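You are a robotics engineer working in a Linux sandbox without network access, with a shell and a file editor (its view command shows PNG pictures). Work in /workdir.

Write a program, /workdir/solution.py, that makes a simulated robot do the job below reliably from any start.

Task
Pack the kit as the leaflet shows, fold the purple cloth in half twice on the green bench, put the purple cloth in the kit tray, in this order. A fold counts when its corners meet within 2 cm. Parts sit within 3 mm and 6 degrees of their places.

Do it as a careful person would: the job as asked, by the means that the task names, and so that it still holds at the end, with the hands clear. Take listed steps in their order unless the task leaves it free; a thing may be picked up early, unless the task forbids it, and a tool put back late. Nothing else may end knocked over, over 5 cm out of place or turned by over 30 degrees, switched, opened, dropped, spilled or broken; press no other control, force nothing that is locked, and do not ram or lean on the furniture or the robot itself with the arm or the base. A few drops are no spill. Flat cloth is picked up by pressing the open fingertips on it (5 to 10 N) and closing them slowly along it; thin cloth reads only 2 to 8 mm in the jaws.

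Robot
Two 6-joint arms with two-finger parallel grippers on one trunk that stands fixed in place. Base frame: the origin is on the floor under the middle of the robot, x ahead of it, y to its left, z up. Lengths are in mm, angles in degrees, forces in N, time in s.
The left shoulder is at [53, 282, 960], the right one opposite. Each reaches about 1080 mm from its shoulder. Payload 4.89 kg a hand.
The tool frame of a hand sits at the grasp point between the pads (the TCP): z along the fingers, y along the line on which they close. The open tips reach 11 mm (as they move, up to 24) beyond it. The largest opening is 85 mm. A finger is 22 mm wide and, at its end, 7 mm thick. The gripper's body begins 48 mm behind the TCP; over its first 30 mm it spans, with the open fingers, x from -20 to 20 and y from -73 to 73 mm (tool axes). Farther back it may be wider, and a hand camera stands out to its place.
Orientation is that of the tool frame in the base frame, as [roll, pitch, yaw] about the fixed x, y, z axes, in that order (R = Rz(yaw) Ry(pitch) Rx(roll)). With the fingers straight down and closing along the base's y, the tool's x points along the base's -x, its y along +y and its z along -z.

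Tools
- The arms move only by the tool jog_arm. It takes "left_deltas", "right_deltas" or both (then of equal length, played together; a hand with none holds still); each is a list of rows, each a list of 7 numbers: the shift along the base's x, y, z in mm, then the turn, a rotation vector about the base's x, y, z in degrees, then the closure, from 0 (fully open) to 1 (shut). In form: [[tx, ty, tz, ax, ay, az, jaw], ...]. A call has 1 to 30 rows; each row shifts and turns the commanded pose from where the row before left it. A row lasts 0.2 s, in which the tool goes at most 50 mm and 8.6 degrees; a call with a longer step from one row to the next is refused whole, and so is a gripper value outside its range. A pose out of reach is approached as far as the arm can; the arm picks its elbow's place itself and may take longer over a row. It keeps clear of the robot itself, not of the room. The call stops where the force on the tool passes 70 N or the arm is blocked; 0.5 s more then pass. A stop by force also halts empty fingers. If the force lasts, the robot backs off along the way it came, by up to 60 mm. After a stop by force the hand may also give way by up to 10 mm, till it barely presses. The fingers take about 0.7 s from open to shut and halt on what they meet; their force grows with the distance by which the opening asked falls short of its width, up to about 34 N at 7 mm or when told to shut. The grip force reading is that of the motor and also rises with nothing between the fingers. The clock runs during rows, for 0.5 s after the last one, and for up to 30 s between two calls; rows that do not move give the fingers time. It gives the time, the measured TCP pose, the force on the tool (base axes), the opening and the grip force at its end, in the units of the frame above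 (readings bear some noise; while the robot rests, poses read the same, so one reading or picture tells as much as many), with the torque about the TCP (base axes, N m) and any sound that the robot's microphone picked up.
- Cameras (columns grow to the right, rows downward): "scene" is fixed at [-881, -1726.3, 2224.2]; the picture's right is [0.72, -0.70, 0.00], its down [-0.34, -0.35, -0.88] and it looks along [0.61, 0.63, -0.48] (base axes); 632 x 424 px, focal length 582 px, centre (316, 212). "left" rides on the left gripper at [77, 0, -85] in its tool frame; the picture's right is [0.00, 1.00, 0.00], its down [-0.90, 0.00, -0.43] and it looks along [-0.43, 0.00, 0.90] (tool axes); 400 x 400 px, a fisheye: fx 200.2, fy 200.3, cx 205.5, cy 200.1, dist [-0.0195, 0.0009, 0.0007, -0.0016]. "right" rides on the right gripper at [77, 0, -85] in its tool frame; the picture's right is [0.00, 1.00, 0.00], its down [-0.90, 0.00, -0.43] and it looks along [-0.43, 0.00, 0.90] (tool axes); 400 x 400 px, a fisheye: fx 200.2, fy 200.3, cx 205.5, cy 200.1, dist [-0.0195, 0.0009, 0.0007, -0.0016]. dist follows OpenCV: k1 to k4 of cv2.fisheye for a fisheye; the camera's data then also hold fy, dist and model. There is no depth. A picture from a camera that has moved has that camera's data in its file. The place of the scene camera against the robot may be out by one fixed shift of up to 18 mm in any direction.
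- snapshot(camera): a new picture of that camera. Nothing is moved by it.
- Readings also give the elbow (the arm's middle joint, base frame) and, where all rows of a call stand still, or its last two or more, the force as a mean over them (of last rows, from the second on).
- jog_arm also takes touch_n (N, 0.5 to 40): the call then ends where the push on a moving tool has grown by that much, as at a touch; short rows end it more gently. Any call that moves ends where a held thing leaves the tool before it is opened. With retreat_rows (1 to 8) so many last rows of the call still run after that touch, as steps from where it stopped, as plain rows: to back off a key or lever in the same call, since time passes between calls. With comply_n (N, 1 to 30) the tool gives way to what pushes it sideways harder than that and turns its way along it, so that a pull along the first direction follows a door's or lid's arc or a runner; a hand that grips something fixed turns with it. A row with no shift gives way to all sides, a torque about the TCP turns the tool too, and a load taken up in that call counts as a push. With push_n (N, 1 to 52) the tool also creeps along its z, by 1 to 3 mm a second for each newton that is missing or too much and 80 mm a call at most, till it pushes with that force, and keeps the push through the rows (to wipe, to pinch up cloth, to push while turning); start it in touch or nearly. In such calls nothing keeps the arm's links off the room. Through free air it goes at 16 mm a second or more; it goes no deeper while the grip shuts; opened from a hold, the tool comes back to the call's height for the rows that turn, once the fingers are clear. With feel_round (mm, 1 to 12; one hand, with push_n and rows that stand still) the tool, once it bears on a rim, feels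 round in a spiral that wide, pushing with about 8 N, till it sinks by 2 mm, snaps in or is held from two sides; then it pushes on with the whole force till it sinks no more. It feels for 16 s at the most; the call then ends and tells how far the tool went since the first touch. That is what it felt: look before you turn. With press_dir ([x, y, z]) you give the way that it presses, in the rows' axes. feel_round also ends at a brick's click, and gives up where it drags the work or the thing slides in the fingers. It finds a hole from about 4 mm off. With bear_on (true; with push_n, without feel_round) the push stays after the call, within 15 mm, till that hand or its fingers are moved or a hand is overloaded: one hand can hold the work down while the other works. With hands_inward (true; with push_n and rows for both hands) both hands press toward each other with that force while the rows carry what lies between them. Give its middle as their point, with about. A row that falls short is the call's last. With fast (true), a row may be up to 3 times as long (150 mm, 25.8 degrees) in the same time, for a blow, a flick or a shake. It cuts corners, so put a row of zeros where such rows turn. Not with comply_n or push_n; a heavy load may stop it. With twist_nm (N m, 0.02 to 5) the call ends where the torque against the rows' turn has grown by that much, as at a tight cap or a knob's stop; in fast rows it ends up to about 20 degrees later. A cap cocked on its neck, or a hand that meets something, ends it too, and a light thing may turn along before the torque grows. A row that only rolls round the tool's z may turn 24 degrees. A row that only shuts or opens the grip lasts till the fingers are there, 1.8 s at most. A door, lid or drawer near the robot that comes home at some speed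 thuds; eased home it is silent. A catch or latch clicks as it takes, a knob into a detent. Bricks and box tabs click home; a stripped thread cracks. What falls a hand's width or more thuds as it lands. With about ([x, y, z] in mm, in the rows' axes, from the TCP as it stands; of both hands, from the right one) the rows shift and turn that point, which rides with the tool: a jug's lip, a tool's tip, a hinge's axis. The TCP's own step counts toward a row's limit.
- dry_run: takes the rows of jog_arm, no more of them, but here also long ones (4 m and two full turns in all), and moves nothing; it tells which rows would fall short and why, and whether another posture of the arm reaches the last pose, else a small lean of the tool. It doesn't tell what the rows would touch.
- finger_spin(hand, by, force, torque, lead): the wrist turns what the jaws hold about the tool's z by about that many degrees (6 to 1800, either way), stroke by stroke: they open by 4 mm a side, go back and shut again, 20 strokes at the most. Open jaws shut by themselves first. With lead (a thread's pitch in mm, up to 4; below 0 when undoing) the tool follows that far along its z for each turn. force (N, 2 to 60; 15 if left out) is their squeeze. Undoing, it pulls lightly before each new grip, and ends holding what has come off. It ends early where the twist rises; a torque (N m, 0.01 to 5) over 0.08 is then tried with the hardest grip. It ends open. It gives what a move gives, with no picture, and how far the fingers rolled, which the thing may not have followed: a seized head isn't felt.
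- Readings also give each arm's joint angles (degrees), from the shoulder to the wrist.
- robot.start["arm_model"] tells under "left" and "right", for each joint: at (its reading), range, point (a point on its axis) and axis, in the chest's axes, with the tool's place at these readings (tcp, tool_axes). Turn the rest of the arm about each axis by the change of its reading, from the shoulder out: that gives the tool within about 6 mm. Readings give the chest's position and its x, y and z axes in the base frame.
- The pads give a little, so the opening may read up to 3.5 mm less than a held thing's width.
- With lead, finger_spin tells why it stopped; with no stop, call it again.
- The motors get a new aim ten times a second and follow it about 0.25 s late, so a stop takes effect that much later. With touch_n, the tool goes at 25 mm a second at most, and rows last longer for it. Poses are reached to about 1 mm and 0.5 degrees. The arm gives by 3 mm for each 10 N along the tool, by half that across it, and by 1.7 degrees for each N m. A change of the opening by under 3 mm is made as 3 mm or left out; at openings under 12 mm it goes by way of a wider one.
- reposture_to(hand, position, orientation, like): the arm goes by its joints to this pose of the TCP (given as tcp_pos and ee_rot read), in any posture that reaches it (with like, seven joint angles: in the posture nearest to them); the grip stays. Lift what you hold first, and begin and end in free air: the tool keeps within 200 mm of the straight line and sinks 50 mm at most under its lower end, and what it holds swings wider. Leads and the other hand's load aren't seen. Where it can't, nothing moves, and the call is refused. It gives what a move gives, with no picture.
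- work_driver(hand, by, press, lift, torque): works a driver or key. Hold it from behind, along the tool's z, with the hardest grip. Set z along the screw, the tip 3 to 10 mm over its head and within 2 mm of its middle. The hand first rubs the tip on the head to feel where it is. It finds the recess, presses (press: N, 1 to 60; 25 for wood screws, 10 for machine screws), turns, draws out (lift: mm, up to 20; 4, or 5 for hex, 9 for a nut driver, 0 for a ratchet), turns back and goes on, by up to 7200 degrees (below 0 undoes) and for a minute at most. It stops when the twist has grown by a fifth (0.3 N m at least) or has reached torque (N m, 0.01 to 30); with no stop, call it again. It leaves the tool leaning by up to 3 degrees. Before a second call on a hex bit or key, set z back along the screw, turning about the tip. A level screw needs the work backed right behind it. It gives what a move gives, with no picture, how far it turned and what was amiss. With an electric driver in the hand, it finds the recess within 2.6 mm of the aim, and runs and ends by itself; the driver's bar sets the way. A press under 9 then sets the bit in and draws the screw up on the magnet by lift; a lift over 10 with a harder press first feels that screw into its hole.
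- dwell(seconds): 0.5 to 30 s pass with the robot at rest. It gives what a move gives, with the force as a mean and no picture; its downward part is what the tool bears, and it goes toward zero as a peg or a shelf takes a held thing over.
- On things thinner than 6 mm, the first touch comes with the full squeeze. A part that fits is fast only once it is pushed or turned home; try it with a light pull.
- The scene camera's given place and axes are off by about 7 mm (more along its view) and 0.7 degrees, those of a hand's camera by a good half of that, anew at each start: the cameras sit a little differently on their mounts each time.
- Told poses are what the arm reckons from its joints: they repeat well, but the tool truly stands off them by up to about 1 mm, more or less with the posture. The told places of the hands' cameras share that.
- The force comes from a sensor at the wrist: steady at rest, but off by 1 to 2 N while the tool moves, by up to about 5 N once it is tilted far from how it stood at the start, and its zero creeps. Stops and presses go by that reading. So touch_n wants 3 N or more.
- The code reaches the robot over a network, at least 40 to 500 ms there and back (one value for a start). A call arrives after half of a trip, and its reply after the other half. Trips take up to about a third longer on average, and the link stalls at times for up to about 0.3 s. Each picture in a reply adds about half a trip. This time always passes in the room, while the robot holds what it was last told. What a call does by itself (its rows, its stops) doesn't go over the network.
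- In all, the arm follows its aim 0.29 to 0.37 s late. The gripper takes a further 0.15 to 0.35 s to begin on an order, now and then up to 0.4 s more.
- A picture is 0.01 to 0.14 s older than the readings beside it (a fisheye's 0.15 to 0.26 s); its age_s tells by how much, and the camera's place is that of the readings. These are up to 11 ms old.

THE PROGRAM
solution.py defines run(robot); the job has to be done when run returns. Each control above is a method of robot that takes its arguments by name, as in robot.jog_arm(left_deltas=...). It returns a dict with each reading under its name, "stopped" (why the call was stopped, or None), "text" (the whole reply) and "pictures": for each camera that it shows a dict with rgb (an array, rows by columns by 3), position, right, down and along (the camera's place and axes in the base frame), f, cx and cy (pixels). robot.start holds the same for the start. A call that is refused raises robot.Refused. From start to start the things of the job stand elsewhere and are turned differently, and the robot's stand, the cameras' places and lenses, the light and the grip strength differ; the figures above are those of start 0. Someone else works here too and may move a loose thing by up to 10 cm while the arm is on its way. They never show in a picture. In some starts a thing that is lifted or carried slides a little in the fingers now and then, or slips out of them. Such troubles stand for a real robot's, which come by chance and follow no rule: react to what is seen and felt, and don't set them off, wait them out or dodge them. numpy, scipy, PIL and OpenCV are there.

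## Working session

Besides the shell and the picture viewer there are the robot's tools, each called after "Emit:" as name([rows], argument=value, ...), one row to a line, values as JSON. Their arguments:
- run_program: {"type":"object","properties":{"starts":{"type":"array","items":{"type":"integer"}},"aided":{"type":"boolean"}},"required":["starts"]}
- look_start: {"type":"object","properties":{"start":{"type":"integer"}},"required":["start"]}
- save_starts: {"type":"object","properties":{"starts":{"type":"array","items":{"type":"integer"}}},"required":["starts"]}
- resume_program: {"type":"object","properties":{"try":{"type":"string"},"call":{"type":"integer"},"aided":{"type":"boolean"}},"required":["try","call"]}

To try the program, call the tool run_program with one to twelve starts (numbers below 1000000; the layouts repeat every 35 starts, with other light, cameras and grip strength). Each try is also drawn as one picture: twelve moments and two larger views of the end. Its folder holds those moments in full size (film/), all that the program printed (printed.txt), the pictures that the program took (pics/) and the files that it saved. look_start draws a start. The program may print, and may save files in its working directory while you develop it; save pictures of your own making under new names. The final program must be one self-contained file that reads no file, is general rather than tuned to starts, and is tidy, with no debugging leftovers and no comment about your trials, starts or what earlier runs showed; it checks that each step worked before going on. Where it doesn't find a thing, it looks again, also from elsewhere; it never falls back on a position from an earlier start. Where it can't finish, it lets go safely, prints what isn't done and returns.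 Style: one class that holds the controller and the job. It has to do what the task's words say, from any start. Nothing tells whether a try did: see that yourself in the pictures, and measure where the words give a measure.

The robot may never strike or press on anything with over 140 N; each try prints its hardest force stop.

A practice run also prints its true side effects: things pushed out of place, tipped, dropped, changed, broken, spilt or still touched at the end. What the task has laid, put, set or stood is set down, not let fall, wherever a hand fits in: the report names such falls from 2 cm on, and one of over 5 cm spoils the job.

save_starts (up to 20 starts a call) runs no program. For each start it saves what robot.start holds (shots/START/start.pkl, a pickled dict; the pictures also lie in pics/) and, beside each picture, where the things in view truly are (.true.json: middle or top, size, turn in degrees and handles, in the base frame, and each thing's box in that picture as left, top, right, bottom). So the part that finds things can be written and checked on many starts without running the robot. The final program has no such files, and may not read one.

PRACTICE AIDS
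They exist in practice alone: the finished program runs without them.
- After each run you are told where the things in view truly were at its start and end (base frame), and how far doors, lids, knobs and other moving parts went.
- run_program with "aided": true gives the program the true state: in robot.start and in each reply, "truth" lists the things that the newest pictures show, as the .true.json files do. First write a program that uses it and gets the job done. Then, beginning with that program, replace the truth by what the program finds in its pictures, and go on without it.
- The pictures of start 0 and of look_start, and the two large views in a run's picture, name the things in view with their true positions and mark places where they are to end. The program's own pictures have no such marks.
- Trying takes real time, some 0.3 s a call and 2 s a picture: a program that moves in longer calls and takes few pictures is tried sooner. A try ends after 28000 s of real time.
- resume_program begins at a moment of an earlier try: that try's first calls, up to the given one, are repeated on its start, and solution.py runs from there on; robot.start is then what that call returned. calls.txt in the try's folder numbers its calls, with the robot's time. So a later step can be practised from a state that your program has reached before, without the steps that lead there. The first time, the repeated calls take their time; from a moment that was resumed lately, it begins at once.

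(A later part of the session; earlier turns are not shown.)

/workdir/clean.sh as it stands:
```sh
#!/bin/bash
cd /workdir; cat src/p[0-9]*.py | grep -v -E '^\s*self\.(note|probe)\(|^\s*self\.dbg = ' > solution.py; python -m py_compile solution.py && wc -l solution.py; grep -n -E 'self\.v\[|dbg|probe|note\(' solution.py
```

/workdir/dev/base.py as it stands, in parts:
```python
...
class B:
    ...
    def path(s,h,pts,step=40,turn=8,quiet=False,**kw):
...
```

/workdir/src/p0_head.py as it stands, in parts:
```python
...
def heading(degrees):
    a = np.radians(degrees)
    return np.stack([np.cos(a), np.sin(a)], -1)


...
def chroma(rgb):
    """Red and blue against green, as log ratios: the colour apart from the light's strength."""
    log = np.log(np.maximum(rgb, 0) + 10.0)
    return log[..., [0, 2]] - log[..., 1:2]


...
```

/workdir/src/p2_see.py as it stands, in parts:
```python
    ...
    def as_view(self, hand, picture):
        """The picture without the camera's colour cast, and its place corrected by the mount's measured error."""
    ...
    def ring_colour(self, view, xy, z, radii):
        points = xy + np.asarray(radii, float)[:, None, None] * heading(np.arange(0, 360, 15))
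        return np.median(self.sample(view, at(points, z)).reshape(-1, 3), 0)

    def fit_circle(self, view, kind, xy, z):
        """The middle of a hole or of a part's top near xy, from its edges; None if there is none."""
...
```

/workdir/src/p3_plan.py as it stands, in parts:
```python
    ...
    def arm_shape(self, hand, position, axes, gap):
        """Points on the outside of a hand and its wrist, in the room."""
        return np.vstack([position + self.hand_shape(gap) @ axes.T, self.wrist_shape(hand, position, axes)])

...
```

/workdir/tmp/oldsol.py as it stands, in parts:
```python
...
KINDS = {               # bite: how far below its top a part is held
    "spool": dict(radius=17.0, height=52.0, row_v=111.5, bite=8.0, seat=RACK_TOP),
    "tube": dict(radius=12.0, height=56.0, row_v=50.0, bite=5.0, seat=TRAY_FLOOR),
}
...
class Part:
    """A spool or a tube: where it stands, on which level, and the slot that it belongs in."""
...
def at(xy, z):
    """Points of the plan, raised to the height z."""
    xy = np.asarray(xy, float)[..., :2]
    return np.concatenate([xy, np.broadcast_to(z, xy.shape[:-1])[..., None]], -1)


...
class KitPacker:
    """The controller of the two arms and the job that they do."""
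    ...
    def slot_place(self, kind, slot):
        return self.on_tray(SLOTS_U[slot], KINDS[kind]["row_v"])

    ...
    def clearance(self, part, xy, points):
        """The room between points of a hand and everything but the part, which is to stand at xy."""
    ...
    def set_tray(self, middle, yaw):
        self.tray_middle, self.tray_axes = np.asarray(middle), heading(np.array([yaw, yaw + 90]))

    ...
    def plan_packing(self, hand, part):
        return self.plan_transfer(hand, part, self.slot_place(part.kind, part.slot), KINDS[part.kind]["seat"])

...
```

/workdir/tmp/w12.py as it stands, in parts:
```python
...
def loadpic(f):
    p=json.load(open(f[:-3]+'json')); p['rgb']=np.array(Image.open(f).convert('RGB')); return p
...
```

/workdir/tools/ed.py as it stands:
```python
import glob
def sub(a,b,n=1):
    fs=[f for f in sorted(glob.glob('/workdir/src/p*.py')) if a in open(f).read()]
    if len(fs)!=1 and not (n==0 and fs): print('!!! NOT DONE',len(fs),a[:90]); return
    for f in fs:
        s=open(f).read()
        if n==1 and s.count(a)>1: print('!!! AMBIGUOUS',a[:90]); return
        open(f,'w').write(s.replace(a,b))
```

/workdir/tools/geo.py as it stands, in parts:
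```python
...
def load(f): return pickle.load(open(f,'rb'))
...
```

View /workdir/tmp/a.png

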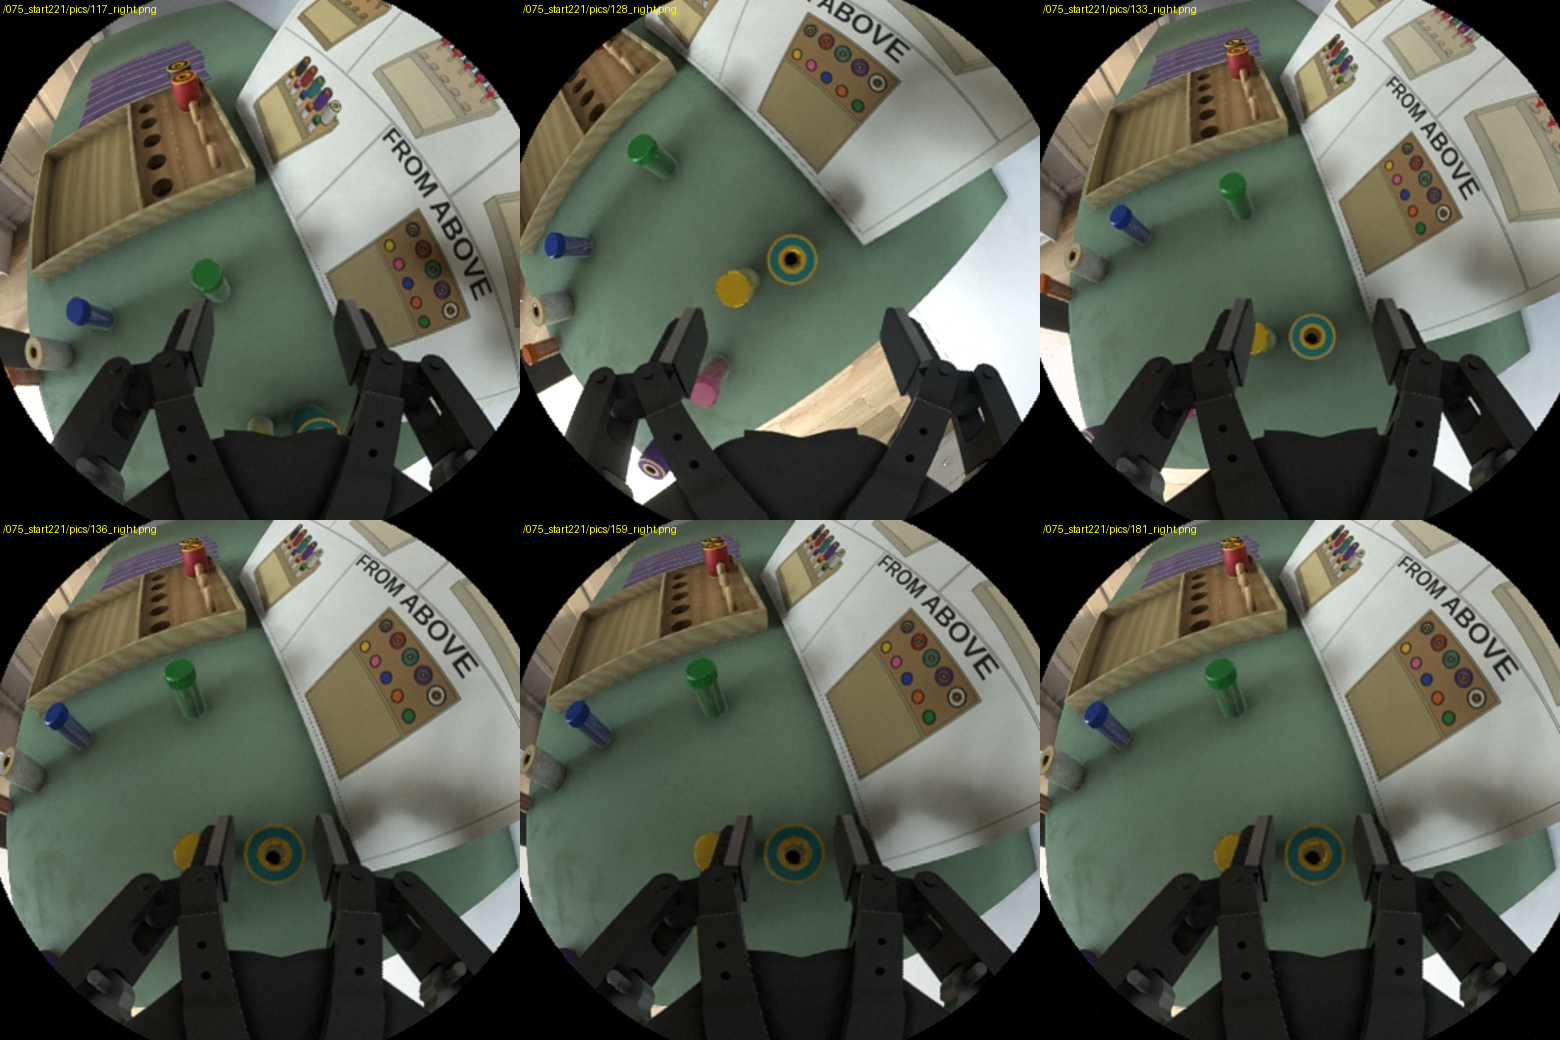

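```bash
cd /workdir; sed -n 52,66p runs/075_start221/calls.txt; cp solution.py tmp/final_backup.py; cat > solution.py <<'E'
def run(robot):
    print(robot.start["text"][:1500])
    print([k for k in robot.start if k not in ("pictures","text")])
E
```

```text
52 67.6 s jog_arm
53 68.8 s jog_arm
54 69.9 s jog_arm
55 71.1 s jog_arm
56 72.4 s jog_arm
57 74.0 s jog_arm
58 76.5 s jog_arm
59 77.6 s dwell
60 77.7 s snapshot
61 80.3 s jog_arm
62 81.5 s jog_arm
63 82.6 s jog_arm
64 83.7 s jog_arm
65 87.3 s jog_arm
66 88.6 s jog_arm
```

Emit:
resume_program(try="075_start221", call=136)

```text
start 221: the program ran to its end; ended at 177 s after 0 calls; force stops 0; side effects: kit tube yellow is still touched; picture: runs/076_start221/film.png
truly, at the start (base frame, mm): kit tray middle [838.0, 61.0, 769.0], turned -87.0 degrees; short black spool middle [778.0, -203.0, 766.0], turned -164.0 degrees; short red spool middle [791.0, -266.0, 766.0], turned -4.0 degrees; short teal spool middle [949.0, -198.0, 766.0], turned 108.0 degrees; short purple spool middle [712.0, -352.0, 766.0], turned 175.0 degrees; short white spool middle [720.0, -154.0, 766.0], turned -90.0 degrees; yellow bead tube middle [911.0, -271.0, 768.0], turned 3.0 degrees; pink bead tube middle [839.0, -313.0, 768.0], turned 7.0 degrees; blue bead tube middle [793.0, -130.0, 768.0], turned -155.0 degrees; orange bead tube middle [654.0, -172.0, 768.0], turned -102.0 degrees; green bead tube middle [918.0, -139.0, 768.0], turned -140.0 degrees; purple cloth middle [866.0, 339.0, 741.0], its own corners [[721.0, 471.0, 741.0], [732.0, 211.0, 741.0], [996.0, 217.0, 741.0], [986.0, 475.0, 741.0]], 100% lying open; green bench top [925.0, 260.0, 740.0], turned -90.0 degrees; kit tray top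 [779.0, 58.0, 745.0], turned -87.0 degrees
truly, at the end (base frame, mm): kit tray middle [838.0, 62.0, 769.0], turned -87.0 degrees; short black spool middle [945.0, 152.0, 790.0], turned 146.0 degrees; short red spool middle [947.0, 110.0, 790.0], turned 16.0 degrees; short teal spool middle [953.0, -280.0, 766.0], turned 109.0 degrees; short purple spool middle [712.0, -352.0, 766.0], turned 175.0 degrees; short white spool middle [720.0, -154.0, 766.0], turned -90.0 degrees; yellow bead tube middle [911.0, -271.0, 768.0], turned 3.0 degrees; pink bead tube middle [839.0, -313.0, 768.0], turned 7.0 degrees; blue bead tube middle [793.0, -130.0, 768.0], turned -155.0 degrees; orange bead tube middle [654.0, -172.0, 768.0], turned -102.0 degrees; green bead tube middle [918.0, -139.0, 768.0], turned -140.0 degrees; purple cloth middle [866.0, 339.0, 741.0], its own corners [[721.0, 471.0, 741.0], [732.0, 211.0, 741.0], [996.0, 217.0, 741.0], [986.0, 475.0, 741.0]], 100% lying open; green bench top [925.0, 260.0, 740.0], turned -90.0 degrees; kit tray top [779.0, 59.0, 745.0], turned -87.0 degrees; class kit leaflet middle [1103.0, -100.0, 873.0], turned -90.0 degrees
time: 177.0
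left_tcp_pos: [600.4, 519.9, 1030.2]
left_ee_rot: [180.0, -0.3, -179.7]
left_contact_force: [-0.5, 0.0, 0.0]
left_wrist_torque: [0.01, -0.07, 0.0]
left_finger_gap: 85.3
left_grip_force: 0.0
left_joint angles: [-24.5, 7.7, 0.0, 98.3, 105.8, 90.1, -24.2]
left_elbow: [114.9, 437.1, 1381.0]
right_tcp_pos: [951.3, -284.8, 812.1]
right_ee_rot: [179.9, -45.4, 75.1]
right_contact_force: [-0.1, 0.6, 1.1]
right_wrist_torque: [0.07, 0.03, -0.08]
right_finger_gap: 40.9
right_grip_force: 0.3
right_joint angles: [-11.2, 64.3, 0.0, 51.2, 119.3, 44.7, 95.3]
right_elbow: [437.0, -488.2, 1144.0]
right joints allow a turn about the tool's z of: [80.0, -270.0]
chest position: [0.1, 0.1, 959.9]
chest axes: [[1.0, 0.0, 0.0], [0.0, 1.0, -0.0001], [0.0, 0.0001, 1.0]]
stopped in row 4 (right hand): the force on the tool changed by as much as was asked; the commanded pose now lies on the row's line, as far along as the tool got
['stopped', 'time', 'left_tcp_pos', 'left_ee_rot', 'left_contact_force', 'left_wrist_torque', 'left_finger_gap', 'left_grip_force', 'left_joint angles', 'left_elbow', 'right_tcp_pos', 'right_ee_rot', 'right_contact_force', 'right_wrist_torque', 'right_finger_gap', 'right_grip_force', 'right_joint angles', 'right_elbow', "right joints allow a turn about the tool's z of", 'chest position', 'chest axes', 'stopped in row 4 (right hand)', 'arm_model']
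```

```bash
cd /workdir; cp tmp/final_backup.py solution.py; ls shots | sort -n | tr '\n' ' '; grep -l plan_packing tmp/*.py dev/*.py tools/*.py 2>/dev/null; nproc; f=$(grep -l plan_packing tmp/*.py | tail -1); cat $f; ls shots/0 shots/0/pics; python - <<'E'
import json
t=json.load(open('/workdir/shots/0/pics/000_scene.true.json')); print(json.dumps(t)[:1500])
E
```

```text
0 1 2 3 4 5 6 7 8 9 10 11 12 13 14 15 16 17 18 19 20 21 22 23 24 25 26 27 28 29 30 31 32 33 34 35 36 tmp/final_backup.py
tmp/oldsol.py
tmp/w11.py
2
import sys,glob,json; sys.path[:0]=['/workdir','/workdir/tools','/workdir/tmp']
import numpy as np, solution as N, oldsol as O
from multiprocessing import Pool
order={'spool':['black','red','teal','purple','white'],'tube':['yellow','pink','blue','orange','green']}
def kit(S,n):
    f=[f for m in (n,n+35) for f in glob.glob(f'/workdir/shots/{m}/**/*scene*.true.json',recursive=True)][0]
    T=json.load(open(f))['things']; t=[t for t in T if t['name']=='kit tray' and 'centre' in t][0]; b=[t for t in T if t['name']=='green bench'][0]
    k=S.KitPacker.__new__(S.KitPacker); k.set_tray(np.array(t['centre'][:2]),t['yaw']); k.edge=b['top'][0]-283
    k.leaflet_foot=([t['centre'][0]-70 for t in T if 'leaflet' in t['name']]+[k.edge+385])[0]
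    k.parts=[S.Part(kind,None,np.array(t['centre'][:2]),740.,order[kind].index([w for w in t['name'].split() if w in order[kind]][0])) for kind in S.KINDS for t in T if kind in t['name']]
    k.bench_spots=[p.xy for p in k.parts]
    return k
def one(n):
    res=[]
    for S in (O,N):
        k=kit(S,n); r=[]; rr=[]; rng=np.random.default_rng(n)
        for kind in S.KINDS:
            for p in sorted((p for p in k.parts if p.kind==kind),key=lambda p:-k.slot_place(kind,p.slot)[1]):
                pl=k.plan_packing('right',p); r.append(None if pl is None else np.r_[pl[0].ravel(),pl[1].ravel(),pl[2]])
                way=rng.uniform(0,360)
                if p.slot==n%5: q=k.plan_righting(p,way); rr.append('-' if q is None else 'U' if q[4] else 'l')
                p.xy,p.foot,p.seated=k.slot_place(kind,p.slot),S.KINDS[kind]['seat'],True
        res.append((r,rr))
    return n,sum(a is None for a in res[0][0]),sum(a is None for a in res[1][0]),sum(a is not None and b is not None and not np.allclose(a,b) for a,b in zip(res[0][0],res[1][0])),''.join(res[0][1]),''.join(res[1][1])
print(*Pool(2).map(one,range(35)))
shots/0:
pics
start.pkl

shots/0/pics:
000_left.json
000_left.png
000_left.true.json
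000_right.json
000_right.png
000_right.true.json
000_scene.json
000_scene.png
000_scene.true.json
{"time_s": 0.0, "things": [{"name": "kit tray", "centre": [782.0, 114.0, 769.0], "size": [224.0, 290.0, 58.0], "yaw": -85.0, "tilt": 0, "foot_top_z": [740.0, 798.0], "box": [259, 212, 332, 256]}, {"name": "short black spool", "centre": [793.0, -98.0, 766.0], "size": [34.0, 34.0, 52.0], "yaw": 95.0, "tilt": 0, "foot_top_z": [740.0, 792.0], "box": [324, 242, 331, 255]}, {"name": "short red spool", "centre": [838.0, -203.0, 766.0], "size": [34.0, 34.0, 52.0], "yaw": -81.0, "tilt": 0, "foot_top_z": [740.0, 792.0], "box": [346, 247, 354, 260]}, {"name": "short teal spool", "centre": [898.0, -148.0, 766.0], "size": [34.0, 34.0, 52.0], "yaw": 91.0, "tilt": 0, "foot_top_z": [740.0, 792.0], "box": [347, 238, 354, 248]}, {"name": "short purple spool", "centre": [854.0, -48.0, 766.0], "size": [34.0, 34.0, 52.0], "yaw": 89.0, "tilt": 0, "foot_top_z": [740.0, 792.0], "box": [325, 233, 332, 245]}, {"name": "short white spool", "centre": [606.0, -250.0, 766.0], "size": [34.0, 34.0, 52.0], "yaw": 70.0, "tilt": 0, "foot_top_z": [740.0, 792.0], "box": [318, 270, 325, 284]}, {"name": "yellow bead tube", "centre": [650.0, -166.0, 768.0], "size": [24.0, 24.0, 56.0], "yaw": -62.0, "tilt": 0, "foot_top_z": [740.0, 796.0], "box": [313, 259, 318, 271]}, {"name": "pink bead tube", "centre": [778.0, -299.0, 768.0], "size": [24.0, 24.0, 56.0], "yaw": 33.0, "tilt": 0, "foot_top_z": [740.0, 796.0], "box": [354, 260, 359, 273]}, {"name": "blue bead tube", "centre": [736.0, -190.0, 768.0], "size": [24.0, 24
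```

```bash
cd /workdir; python - <<'E'
from PIL import Image
a=Image.open('/workdir/runs/075_start221/pics/052_right.png').resize((900,900),Image.LANCZOS)
b=Image.open('/workdir/runs/075_start221/pics/136_right.png').crop((110,190,310,390)).resize((900,900),Image.LANCZOS).point(lambda v:min(255,int(255*(v/255)**0.55)))
m=Image.new('RGB',(1800,900)); m.paste(a,(0,0)); m.paste(b,(900,0)); m.save('/workdir/tmp/a.png')
E
```

```text
(no output)
```

View /workdir/tmp/a.png

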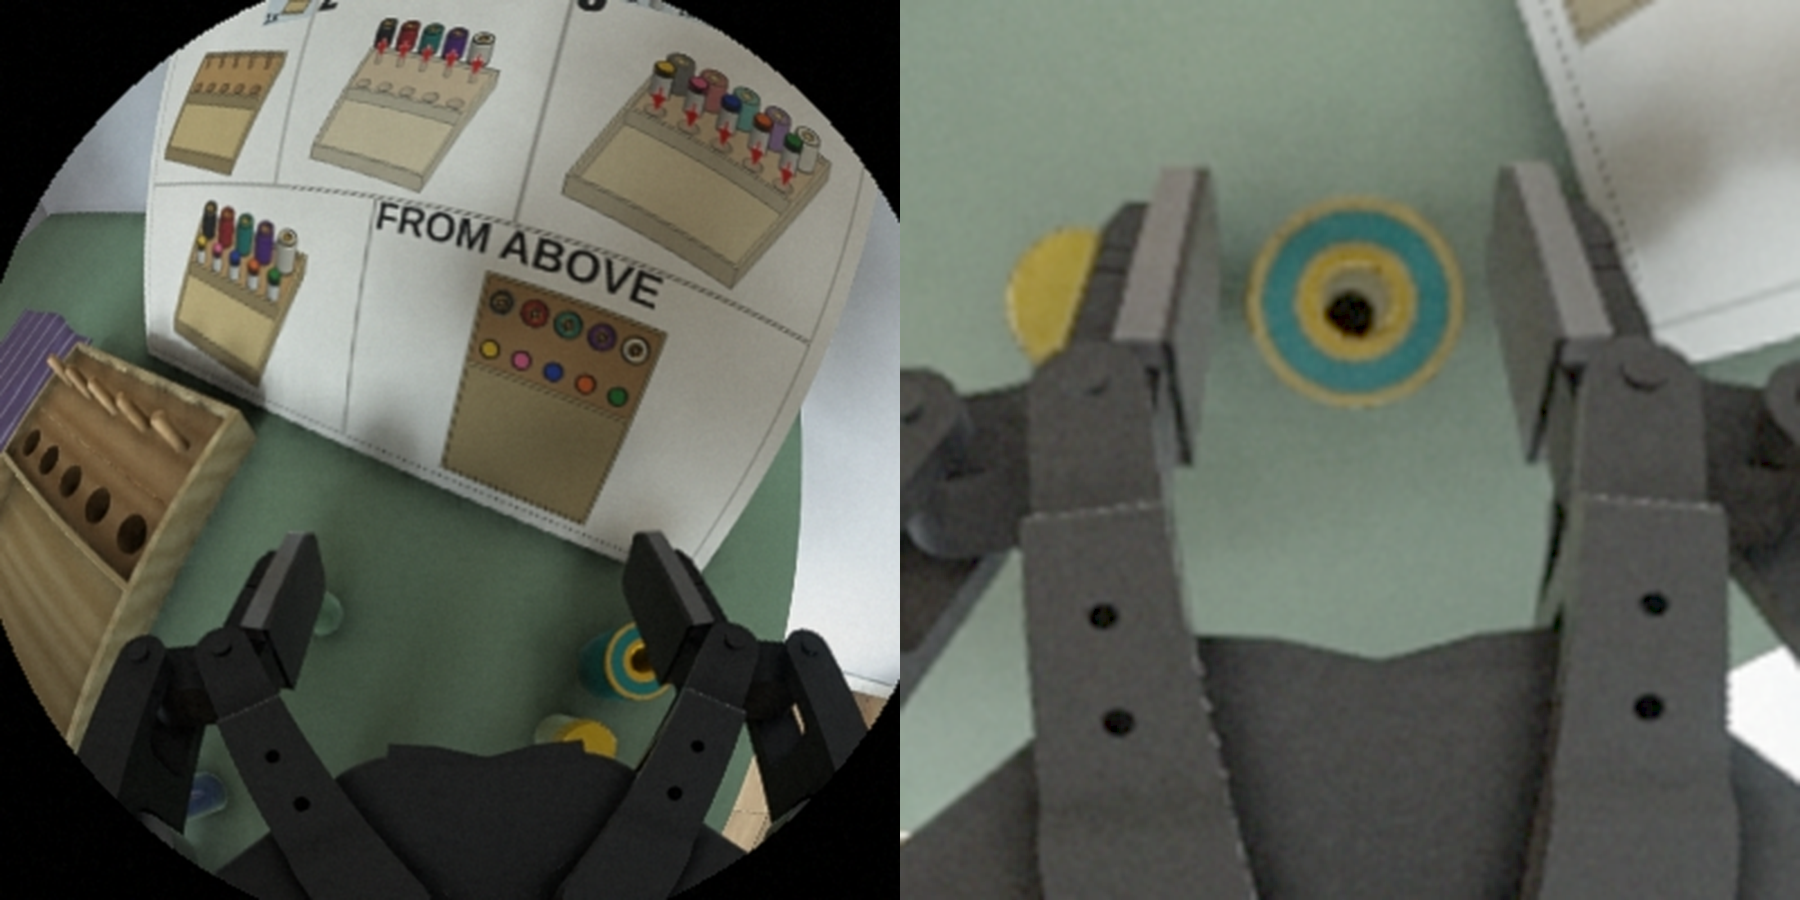

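```bash
cd /workdir; cp solution.py tmp/oldsol.py; PYTHONPATH=tools python - <<'E'
from ed import sub
sub("""            (11, half, half + 7, -15, 22), (14, half + 5, half + 22, -30, -18), (18, half, half + 30, -48, -32),
            (20, 0, max(half + 30, 62), -78, -48), (42, 0, 45, -160, -80), (60, 0, 60, -290, -170)]
""","""            (11, half, half + 7, -15, 22), (9, half + 7, half + 13, -15, 13), (14, half + 5, half + 22, -30, -18),
            (18, half, half + 30, -48, -32), (20, 0, max(half + 30, 62), -78, -48), (42, 0, 45, -160, -80),
            (60, 0, 60, -290, -170)]
""")
E
./clean.sh; cat > tmp/w22.py <<'E'
import sys,glob,json; sys.path[:0]=['/workdir','/workdir/tools','/workdir/tmp']
import numpy as np, solution as N, oldsol as O
from multiprocessing import Pool
order={'spool':['black','red','teal','purple','white'],'tube':['yellow','pink','blue','orange','green']}
def kit(S,n):
    f=[f for m in (n,n+35) for f in glob.glob(f'/workdir/shots/{m}/**/*scene*.true.json',recursive=True)][0]
    T=json.load(open(f))['things']; t=[t for t in T if t['name']=='kit tray' and 'centre' in t][0]; b=[t for t in T if t['name']=='green bench'][0]
    k=S.KitPacker.__new__(S.KitPacker); k.set_tray(np.array(t['centre'][:2]),t['yaw']); k.edge=b['top'][0]-283
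    k.leaflet_foot=([t['centre'][0]-70 for t in T if 'leaflet' in t['name']]+[k.edge+385])[0]
    k.parts=[S.Part(kind,None,np.array(t['centre'][:2]),740.,order[kind].index([w for w in t['name'].split() if w in order[kind]][0])) for kind in S.KINDS for t in T if kind in t['name']]
    k.bench_spots=[p.xy for p in k.parts]
    return k
def rooms(k,hand,p,pl):
    take,put,grip=pl; xy=k.slot_place(p.kind,p.slot); top=N.KINDS[p.kind]['seat']+p.height
    return (k.clearance(k.arm_shape(hand,N.at(p.xy,p.top)-take@grip,take,p.opening),p,p.xy),k.clearance(k.arm_shape(hand,N.at(xy,top)-put@grip,put,p.opening),p,xy))
def one(n):
    k,o=kit(N,n),kit(O,n); out=[]
    for kind in N.KINDS:
        for i in sorted((i for i,p in enumerate(k.parts) if p.kind==kind),key=lambda i:-k.slot_place(kind,k.parts[i].slot)[1]):
            a,b=o.plan_packing('right',o.parts[i]),k.plan_packing('right',k.parts[i])
            out.append([n,kind=='tube',k.parts[i].slot,*(rooms(k,'right',k.parts[i],a) if a else (np.nan,)*2),*(rooms(k,'right',k.parts[i],b) if b else (np.nan,)*2),
               np.nan if not(a and b) else np.degrees(np.arccos(-b[0][2,2]))-np.degrees(np.arccos(-a[0][2,2])), np.nan if not(a and b) else np.linalg.norm(a[2]-b[2])])
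            for q in (k,o):
                p=q.parts[i]; p.xy,p.foot,p.seated=q.slot_place(kind,p.slot),N.KINDS[kind]['seat'],True
    return out
if __name__=='__main__':
    R=np.array(sum(Pool(2).map(one,range(35)),[]),float); np.set_printoptions(precision=1,suppress=True,linewidth=200)
    print('none old/new',np.isnan(R[:,3]).sum(),np.isnan(R[:,5]).sum())
    for c,name in ((3,'old take'),(4,'old put'),(5,'new take'),(6,'new put')): print(name,np.nanpercentile(R[:,c],[0,1,5,25,50]))
    print(R[(np.nan_to_num(R[:,3:7].min(1),nan=-9)<3)][:60]); print('changed',np.sum(R[:,8]>0.1))
E
time python tmp/w22.py
```

```text
1521 solution.py
none old/new 2 2
old take [ 6.   8.  12.9 19.9 24. ]
old put [5.4 5.4 5.6 5.8 6.5]
new take [ 6.7 10.8 13.4 19.9 24. ]
new put [5.4 5.4 5.6 5.8 6.5]
[[ 1.  0.  0. nan nan nan nan nan nan]
 [12.  0.  0. nan nan nan nan nan nan]]
changed 0
real	2m45.283s
user	5m0.930s
sys	0m0.254s
```

```bash
cd /workdir; python - <<'E'
import json
T=json.load(open('/workdir/shots/11/pics/000_scene.true.json'))['things']
for t in T:
    if 'bench' in t['name'] or 'leaflet' in t['name']: print(t)
E
cat > tmp/w23.py <<'E'
import sys; sys.path[:0]=['/workdir','/workdir/tools','/workdir/tmp']
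from w22 import *
import pickle
def scene(n,seed):
    rng=np.random.default_rng(n*1000+seed); k=kit(N,n)
    seq=[p for kind in N.KINDS for p in sorted((p for p in k.parts if p.kind==kind),key=lambda p:-k.slot_place(kind,p.slot)[1])]
    j=rng.integers(0,6); 
    for p in seq[:j]: p.xy,p.foot,p.seated=k.slot_place(p.kind,p.slot),N.KINDS[p.kind]['seat'],True
    p=seq[j]; ymin=min(q[1] for q in k.bench_spots)-20
    for _ in range(200):
        xy=p.xy+rng.uniform(50,100)*N.heading(rng.uniform(0,360)); uv=(xy-k.tray_middle)@k.tray_axes.T
        if (np.abs(uv)-N.TRAY_HALF).max()>p.radius+10 and k.edge+30<xy[0]<k.leaflet_foot-p.radius-15 and xy[1]>ymin and all(q is p or np.linalg.norm(q.xy-xy)>p.radius+q.radius+10 for q in k.parts): break
    else: return k,p
    p.xy=xy; return k,p
def one(n):
    out=[]
    for seed in range(14):
        k,p=scene(n,seed); b=k.plan_packing('right',p)
        out.append([n,seed,p.kind=='tube',p.slot,k.leaflet_foot-p.xy[0],p.xy[1],min(np.linalg.norm(q.xy-p.xy)-q.radius-p.radius for q in k.parts if q is not p),*(rooms(k,'right',p,b) if b else (np.nan,)*2)])
    return out
if __name__=='__main__':
    k=kit(N,11); print(k.leaflet_foot); seq=sorted((p for p in k.parts if p.kind=='spool'),key=lambda p:p.slot)
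    for p in seq[:2]: p.xy,p.foot,p.seated=k.slot_place(p.kind,p.slot),764.,True
    p=seq[2]; p.xy=np.array([953.,-280]); b=k.plan_packing('right',p); print(b and (rooms(k,'right',p,b),b[0][:,2],b[2]))
    R=np.array(sum(Pool(2).map(one,range(35)),[]),float); np.set_printoptions(precision=1,suppress=True,linewidth=200)
    pickle.dump(R,open('/workdir/tmp/w23.pkl','wb'))
    print(len(R),'none',np.isnan(R[:,7]).sum()); print(R[np.nan_to_num(R[:,7],nan=-9)<3.5])
E
time python tmp/w23.py
```

```text
{'name': 'green bench', 'top': [925.0, 260.0, 740.0], 'size': [1280.0, 530.0], 'yaw': -90.0}
1027.0
((4.626916440230275, 4.246695707293092), array([ 0.53898554,  0.19617469, -0.81915204]), array([ 4.58861149e+00, -5.61942837e-16,  6.44678365e+00]))
490 none 6
[[   1.     7.     0.     0.   238.9 -264.7   40.3    nan    nan]
 [   1.    13.     0.     0.   285.2 -264.7   33.9    nan    nan]
 [   3.     9.     0.     1.   162.6 -113.8   10.4    nan    nan]
 [  12.     0.     0.     0.   309.6 -164.3   12.1    nan    nan]
 [  12.     3.     0.     0.   315.3 -190.4   23.8    nan    nan]
 [  12.     5.     0.     0.   217.6 -207.3   34.2    nan    nan]]
real	2m8.464s
user	3m49.635s
sys	0m0.209s
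```

```bash
cd /workdir; cat > tmp/w24.py <<'E'
import sys; sys.path[:0]=['/workdir','/workdir/tools','/workdir/tmp']
from w22 import *
from w12 import loadpic
import pickle
def one(d):
    n=int(d.split('start')[-1])%35; k=kit(N,n); k.mount={'right':np.zeros(6)}; k.gains={}
    out=[]
    for f in sorted(glob.glob(d+'/pics/*right.png'))[1:34]:
        v=k.as_view('right',loadpic(f))
        for p in k.parts:
            if p.kind!='spool' or np.linalg.norm(p.xy-v.origin[:2])>1.1*(v.origin[2]-792): continue
            xy=k.fit_circle(v,'spool',p.xy,792.)
            if xy is None: continue
            xy=k.fit_circle(v,'spool',xy,792.)
            if xy is None: continue
            out.append((d,p.slot,v.origin[2]-792,[k.ring_colour(v,xy,792.,r) for r in ([11,12],[7,8],[11.5],[15,16])]))
    return out
if __name__=='__main__':
    R=sum(Pool(2).map(one,sorted(glob.glob('/workdir/runs/07[0-5]_*'))),[]); pickle.dump(R,open('/workdir/tmp/w24.pkl','wb')); print(len(R))
E
time python tmp/w24.py; cat > tmp/w25.py <<'E'
import pickle,numpy as np,itertools,sys; sys.path[:0]=['/workdir']
import solution as S
np.set_printoptions(precision=2,suppress=True,linewidth=200)
R=pickle.load(open('/workdir/tmp/w24.pkl','rb'))
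run=np.array([r[0] for r in R]); slot=np.array([r[1] for r in R]); h=np.array([r[2] for r in R]); C=np.array([r[3] for r in R])
rgb,ring=C[:,0],C[:,1]
for s in range(5): print(s,(slot==s).sum(),np.percentile(rgb[slot==s],[2,50,98],axis=0).ravel(),np.percentile(ring[slot==s].mean(1),[2,50,98]))
def test(name,D,w):
    worst=[];same=[]
    for d in set(run):
        m=run==d; X=D[m]*w; s=slot[m]; G=np.linalg.norm(X[:,None]-X,axis=-1); far=h[m]>200
        for i in range(len(X)):
            a=G[i][far&(s==s[i])]; b=G[i][far&(s!=s[i])]
            if len(a) and len(b): worst.append(a.max()/b.min()); same.append((a.max(),b.min()))
    same=np.array(same)
    print(name,'ratio',np.percentile(worst,[50,90,99,100]),'same',np.percentile(same[:,0],[50,90,99,100]),'other',np.percentile(same[:,1],[0,1,50]))
L=np.log((rgb.mean(1)+10)/(ring.mean(1)+10))
test('now',np.c_[S.chroma(rgb),L],[1,.6,.8])
for a in (0.1,0.2,0.3,0.5):
    g=1+2*a
    test('lift %.1f'%a,np.c_[S.chroma(np.maximum(rgb,0)+a*ring.mean(1)[:,None]),L],[g,.6*g,.8])
for a in (10,20,30): test('off %d'%a,np.c_[S.chroma(rgb+a),L],[1+a/50,.6*(1+a/50),.8])
for a in (10,15,20,25,30):
    test('floor %d'%a,np.c_[S.chroma(np.maximum(rgb,a)),L],[1,.6,.8])
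for a in (0.15,0.2,0.25,0.3):
    test('relfloor %.2f'%a,np.c_[S.chroma(np.maximum(rgb,a*ring.mean(1)[:,None])),L],[1,.6,.8])
E
python tmp/w25.py
```

```text
1436
0 215 [21.59 23.19  9.78 39.42 38.22 29.64 67.72 58.77 43.08] [ 62.57 110.23 158.74]
1 262 [ 67.13  20.88  16.29 111.44  41.28  32.34 158.09  65.62  50.  ] [ 63.43 107.18 159.38]
2 301 [ 16.86  57.19  55.92  41.21 101.09  92.48  82.84 141.49 130.65] [ 62.28 117.24 162.43]
3 325 [ 38.42  25.63  62.01  71.54  46.49  99.97 112.02  75.74 142.25] [ 63.35 113.32 177.24]
4 333 [ 60.29  64.77  63.53 159.01 165.9  159.39 212.64 219.03 205.41] [ 47.72 119.53 163.75]
now ratio [0.25 0.59 1.18 4.41] same [0.18 0.41 0.75 1.  ] other [0.06 0.28 0.7 ]
lift 0.1 ratio [0.24 0.56 1.14 4.05] same [0.18 0.4  0.72 1.01] other [0.06 0.28 0.73]
lift 0.2 ratio [0.24 0.54 1.1  3.8 ] same [0.18 0.4  0.74 1.01] other [0.07 0.28 0.74]
lift 0.3 ratio [0.24 0.54 1.06 3.8 ] same [0.18 0.4  0.75 1.02] other [0.07 0.28 0.76]
lift 0.5 ratio [0.23 0.52 0.99 3.81] same [0.18 0.4  0.76 1.03] other [0.08 0.28 0.78]
off 10 ratio [0.24 0.57 1.15 4.28] same [0.18 0.4  0.74 1.  ] other [0.06 0.28 0.74]
off 20 ratio [0.24 0.55 1.14 4.2 ] same [0.18 0.4  0.73 1.01] other [0.06 0.28 0.76]
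off 30 ratio [0.23 0.53 1.12 4.15] same [0.18 0.4  0.75 1.01] other [0.06 0.28 0.78]
floor 10 ratio [0.25 0.59 1.1  4.41] same [0.18 0.41 0.68 1.  ] other [0.06 0.28 0.7 ]
floor 15 ratio [0.25 0.58 1.06 4.41] same [0.17 0.39 0.68 1.  ] other [0.06 0.28 0.7 ]
floor 20 ratio [0.24 0.57 1.06 4.41] same [0.17 0.38 0.68 1.  ] other [0.06 0.28 0.7 ]
floor 25 ratio [0.24 0.55 1.03 4.41] same [0.17 0.36 0.66 0.89] other [0.06 0.28 0.7 ]
floor 30 ratio [0.23 0.53 1.06 3.29] same [0.16 0.36 0.64 0.79] other [0.12 0.28 0.69]
relfloor 0.15 ratio [0.25 0.57 1.06 4.41] same [0.17 0.39 0.68 1.  ] other [0.06 0.28 0.7 ]
relfloor 0.20 ratio [0.24 0.57 1.06 4.41] same [0.17 0.38 0.68 1.  ] other [0.06 0.28 0.7 ]
relfloor 0.25 ratio [0.23 0.52 1.06 4.41] same [0.16 0.36 0.68 0.95] other [0.06 0.28 0.7 ]
relfloor 0.30 ratio [0.22 0.5  1.06 4.41] same [0.15 0.34 0.68 0.82] other [0.06 0.28 0.68]
real	0m24.555s
user	0m45.783s
sys	0m0.634s
```

```bash
cd /workdir; cat >> tmp/w25.py <<'E'
D=np.c_[S.chroma(rgb),L]
med={}
for d in sorted(set(run)):
    for s in range(5):
        m=(run==d)&(slot==s)
        if m.sum()>2:
            md=np.median(D[m],0)
            for i in np.flatnonzero(m):
                g=np.linalg.norm((D[i]-md)*[1,.6,.8])
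                if g>0.36: print(d[-12:],s,round(h[i]),D[i],md,rgb[i].round(),ring[i].round(),C[i,3].round())
for s in range(5): print(s,np.percentile(D[slot==s],[1,10,50,90,99],axis=0).T)
E
python tmp/w25.py | tail -n +23 | cut -c1-170
```

```text
/072_start95 2 267 [-0.3  -0.17 -0.13] [-0.77 -0.03 -0.3 ] [ 89. 124. 103.] [138. 137.  88.] [120. 139. 110.]
/072_start96 1 227 [ 0.22 -0.42 -0.2 ] [ 0.71 -0.4  -0.4 ] [84. 65. 39.] [84. 92. 61.] [84. 90. 73.]
/072_start96 2 218 [-0.26 -0.19 -0.15] [-0.65 -0.05 -0.25] [ 77. 103.  84.] [119. 119.  73.] [ 99. 117.  91.]
/072_start98 0 217 [-0.07 -0.05 -0.05] [-0.   -0.08 -0.98] [34. 38. 35.] [35. 40. 39.] [36. 41. 39.]
/072_start98 1 267 [ 0.26 -0.11 -0.01] [ 0.85 -0.05 -0.45] [58. 42. 37.] [53. 48. 38.] [73. 59. 46.]
073_start117 1 144 [ 0.87  0.06 -0.43] [ 0.7  -0.49 -0.45] [85. 30. 32.] [118.  95.  30.] [104.  82.  40.]
073_start117 2 181 [-0.84 -0.01 -0.31] [-0.48 -0.09 -0.29] [ 38. 101. 100.] [147. 131.  59.] [117. 125.  86.]
073_start117 2 138 [-0.87  0.01 -0.29] [-0.48 -0.09 -0.29] [25. 73. 74.] [113.  96.  32.] [87. 90. 58.]
/073_start36 2 143 [-0.96  0.   -0.3 ] [-0.53 -0.11 -0.28] [21. 70. 70.] [104.  89.  33.] [87. 87. 58.]
/073_start36 3 157 [-0.06  0.01 -0.34] [ 0.31  0.48 -0.35] [33. 36. 37.] [66. 57. 39.] [35. 38. 38.]
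074_start201 2 217 [-0.37 -0.16 -0.28] [-0.8  -0.03 -0.33] [ 90. 136. 115.] [173. 175. 111.] [147. 170. 126.]
074_start209 3 182 [0.08 0.13 0.  ] [ 0.4   0.72 -0.44] [34. 31. 36.] [34. 35. 32.] [37. 37. 36.]
074_start211 3 201 [ 0.    0.09 -0.34] [ 0.38  0.7  -0.37] [34. 34. 37.] [57. 58. 45.] [34. 37. 37.]
075_start213 2 140 [-0.19 -0.01  0.04] [-0.73 -0.01 -0.32] [31. 40. 39.] [35. 36. 33.] [50. 52. 45.]
075_start214 1 218 [ 0.64 -0.59 -0.42] [ 0.9  -0.13 -0.47] [126.  62.  30.] [168. 122.  56.] [145. 111.  69.]
075_start214 2 182 [-0.91 -0.01 -0.34] [-0.48 -0.14 -0.31] [31. 92. 90.] [135. 121.  55.] [106. 109.  71.]
075_start214 2 139 [-0.96  0.   -0.3 ] [-0.48 -0.14 -0.31] [17. 62. 62.] [89. 79. 32.] [76. 79. 48.]
075_start216 0 268 [ 0.3  -1.11 -1.3 ] [ 0.04 -0.07 -1.1 ] [44. 30.  3.] [170. 135.  63.] [142. 125.  80.]
075_start216 0 267 [ 0.28 -1.12 -1.27] [ 0.04 -0.07 -1.1 ] [43. 30.  3.] [161. 127.  57.] [132. 117.  74.]
075_start216 0 267 [ 0.32 -1.12 -1.24] [ 0.04 -0.07 -1.1 ] [42. 28.  2.] [149. 120.  54.] [119. 107.  69.]
075_start219 2 182 [-0.07  0.   -0.05] [-0.75 -0.03 -0.38] [37. 40. 41.] [41. 43. 42.] [37. 40. 40.]
075_start220 0 267 [ 0.18 -0.8  -1.41] [ 0.04 -0.25 -1.23] [32. 25.  6.] [147. 133.  72.] [113. 107.  70.]
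075_start220 2 218 [-0.12  0.01  0.01] [-0.96  0.01 -0.33] [37. 42. 43.] [38. 41. 41.] [40. 44. 44.]
075_start222 2 267 [-0.38 -0.14 -0.19] [-0.75 -0.03 -0.32] [ 72. 110.  95.] [131. 131.  80.] [106. 122.  92.]
0 [[-0.09 -0.06  0.03  0.12  0.27]
 [-1.07 -0.49 -0.19  0.03  0.07]
 [-1.3  -1.14 -0.96 -0.77 -0.56]]
1 [[ 0.51  0.68  0.88  0.97  1.  ]
 [-0.57 -0.49 -0.15  0.06  0.1 ]
 [-0.7  -0.6  -0.49 -0.4  -0.27]]
2 [[-1.04 -0.96 -0.8  -0.46 -0.26]
 [-0.2  -0.15 -0.06  0.01  0.03]
 [-0.49 -0.43 -0.34 -0.25 -0.13]]
3 [[ 0.21  0.3   0.36  0.4   0.43]
 [ 0.28  0.45  0.71  0.81  0.85]
 [-0.59 -0.5  -0.41 -0.32 -0.21]]
4 [[-0.08 -0.06 -0.04 -0.02 -0.  ]
 [-0.09 -0.07 -0.03 -0.    0.03]
 [ 0.03  0.23  0.28  0.35  0.39]]
```

```bash
cd /workdir; grep -n "known\|hand_over\|note(\|probe(" src/p4_survey.py src/p5_kit.py; sed -n '/def hand_over/,/def pack_kit/p' src/p5_kit.py; cat tools/ed.py
```

```text
src/p4_survey.py:189:                known = min((other for other in self.parts if other.kind == seen.kind),
src/p4_survey.py:191:                if not known.seated:
src/p4_survey.py:192:                    known.xy, known.foot = seen.xy, seen.foot
src/p4_survey.py:193:                    found |= known is part
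src/p5_kit.py:15:            known = min((other for other in self.parts if other.kind == part.kind),
src/p5_kit.py:17:            if known is part and np.linalg.norm(xy - part.xy) < radius:
src/p5_kit.py:80:        self.note("down", hand, self.pose(hand)[0] - tcp(seat))
src/p5_kit.py:83:            self.note("felt", hand, self.pose(hand)[0] - tcp(seat))
src/p5_kit.py:96:        self.note("seated", hand, None if xy is None else self.tray_axes @ (xy - placed.xy))
src/p5_kit.py:127:            self.note("righting", "right", [match * 100, *xy, way] + ([plan[2], *plan[3], plan[4]] if plan else []))
src/p5_kit.py:148:    def hand_over(self, part):
src/p5_kit.py:171:                if self.hand_over(part):
    def hand_over(self, part):
        """Stands a part in the tray's empty compartment, where the other hand can take it over."""
        for u, v in ((-40, -40), (0, -50), (-40, -70), (30, -60), (-70, -60)):
            there = Part(part.kind, part.colour, self.on_tray(u, v), TRAY_FLOOR, part.slot)
            plan = self.plan_transfer("right", part, there.xy, there.foot)
            if plan and self.plan_packing("left", there):
                take, put, grip = plan
                self.use("right")
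                if not self.take("right", part, take, grip):
                    return False
                self.set_down("right", at(there.xy, there.top) - put @ grip, put, part.opening)
                part.xy, part.foot = there.xy, there.foot
                return True
        raise Failure(f"no hand can bring a {part.kind} to its place")

    def plan_packing(self, hand, part):
        return self.plan_transfer(hand, part, self.slot_place(part.kind, part.slot), KINDS[part.kind]["seat"])

    def pack_part(self, part):
        for _ in range(8):
            hand, plan = next(((hand, plan) for hand in ("right", "left") if (plan := self.plan_packing(hand, part))),
                              (None, None))
            if plan is None:
                if self.hand_over(part):
                    continue
            else:
                take, put, grip = plan
                self.use(hand)
                try:
                    if (self.take(hand, part, take, grip) and self.insert(hand, part, put, grip)
                            and self.is_seated(hand, part)):
                        return
                except Failure:
                    self.set_down(hand, at(part.xy, part.top) - take @ grip, take, part.opening)
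                    raise
            self.use("right")
            self.go("right", gap=85)
            self.find_again(part)
        raise Failure(f"a {part.kind} does not go into its place")

    def pack_kit(self):
import glob
def sub(a,b,n=1):
    fs=[f for f in sorted(glob.glob('/workdir/src/p*.py')) if a in open(f).read()]
    if len(fs)!=1 and not (n==0 and fs): print('!!! NOT DONE',len(fs),a[:90]); return
    for f in fs:
        s=open(f).read()
        if n==1 and s.count(a)>1: print('!!! AMBIGUOUS',a[:90]); return
        open(f,'w').write(s.replace(a,b))
```

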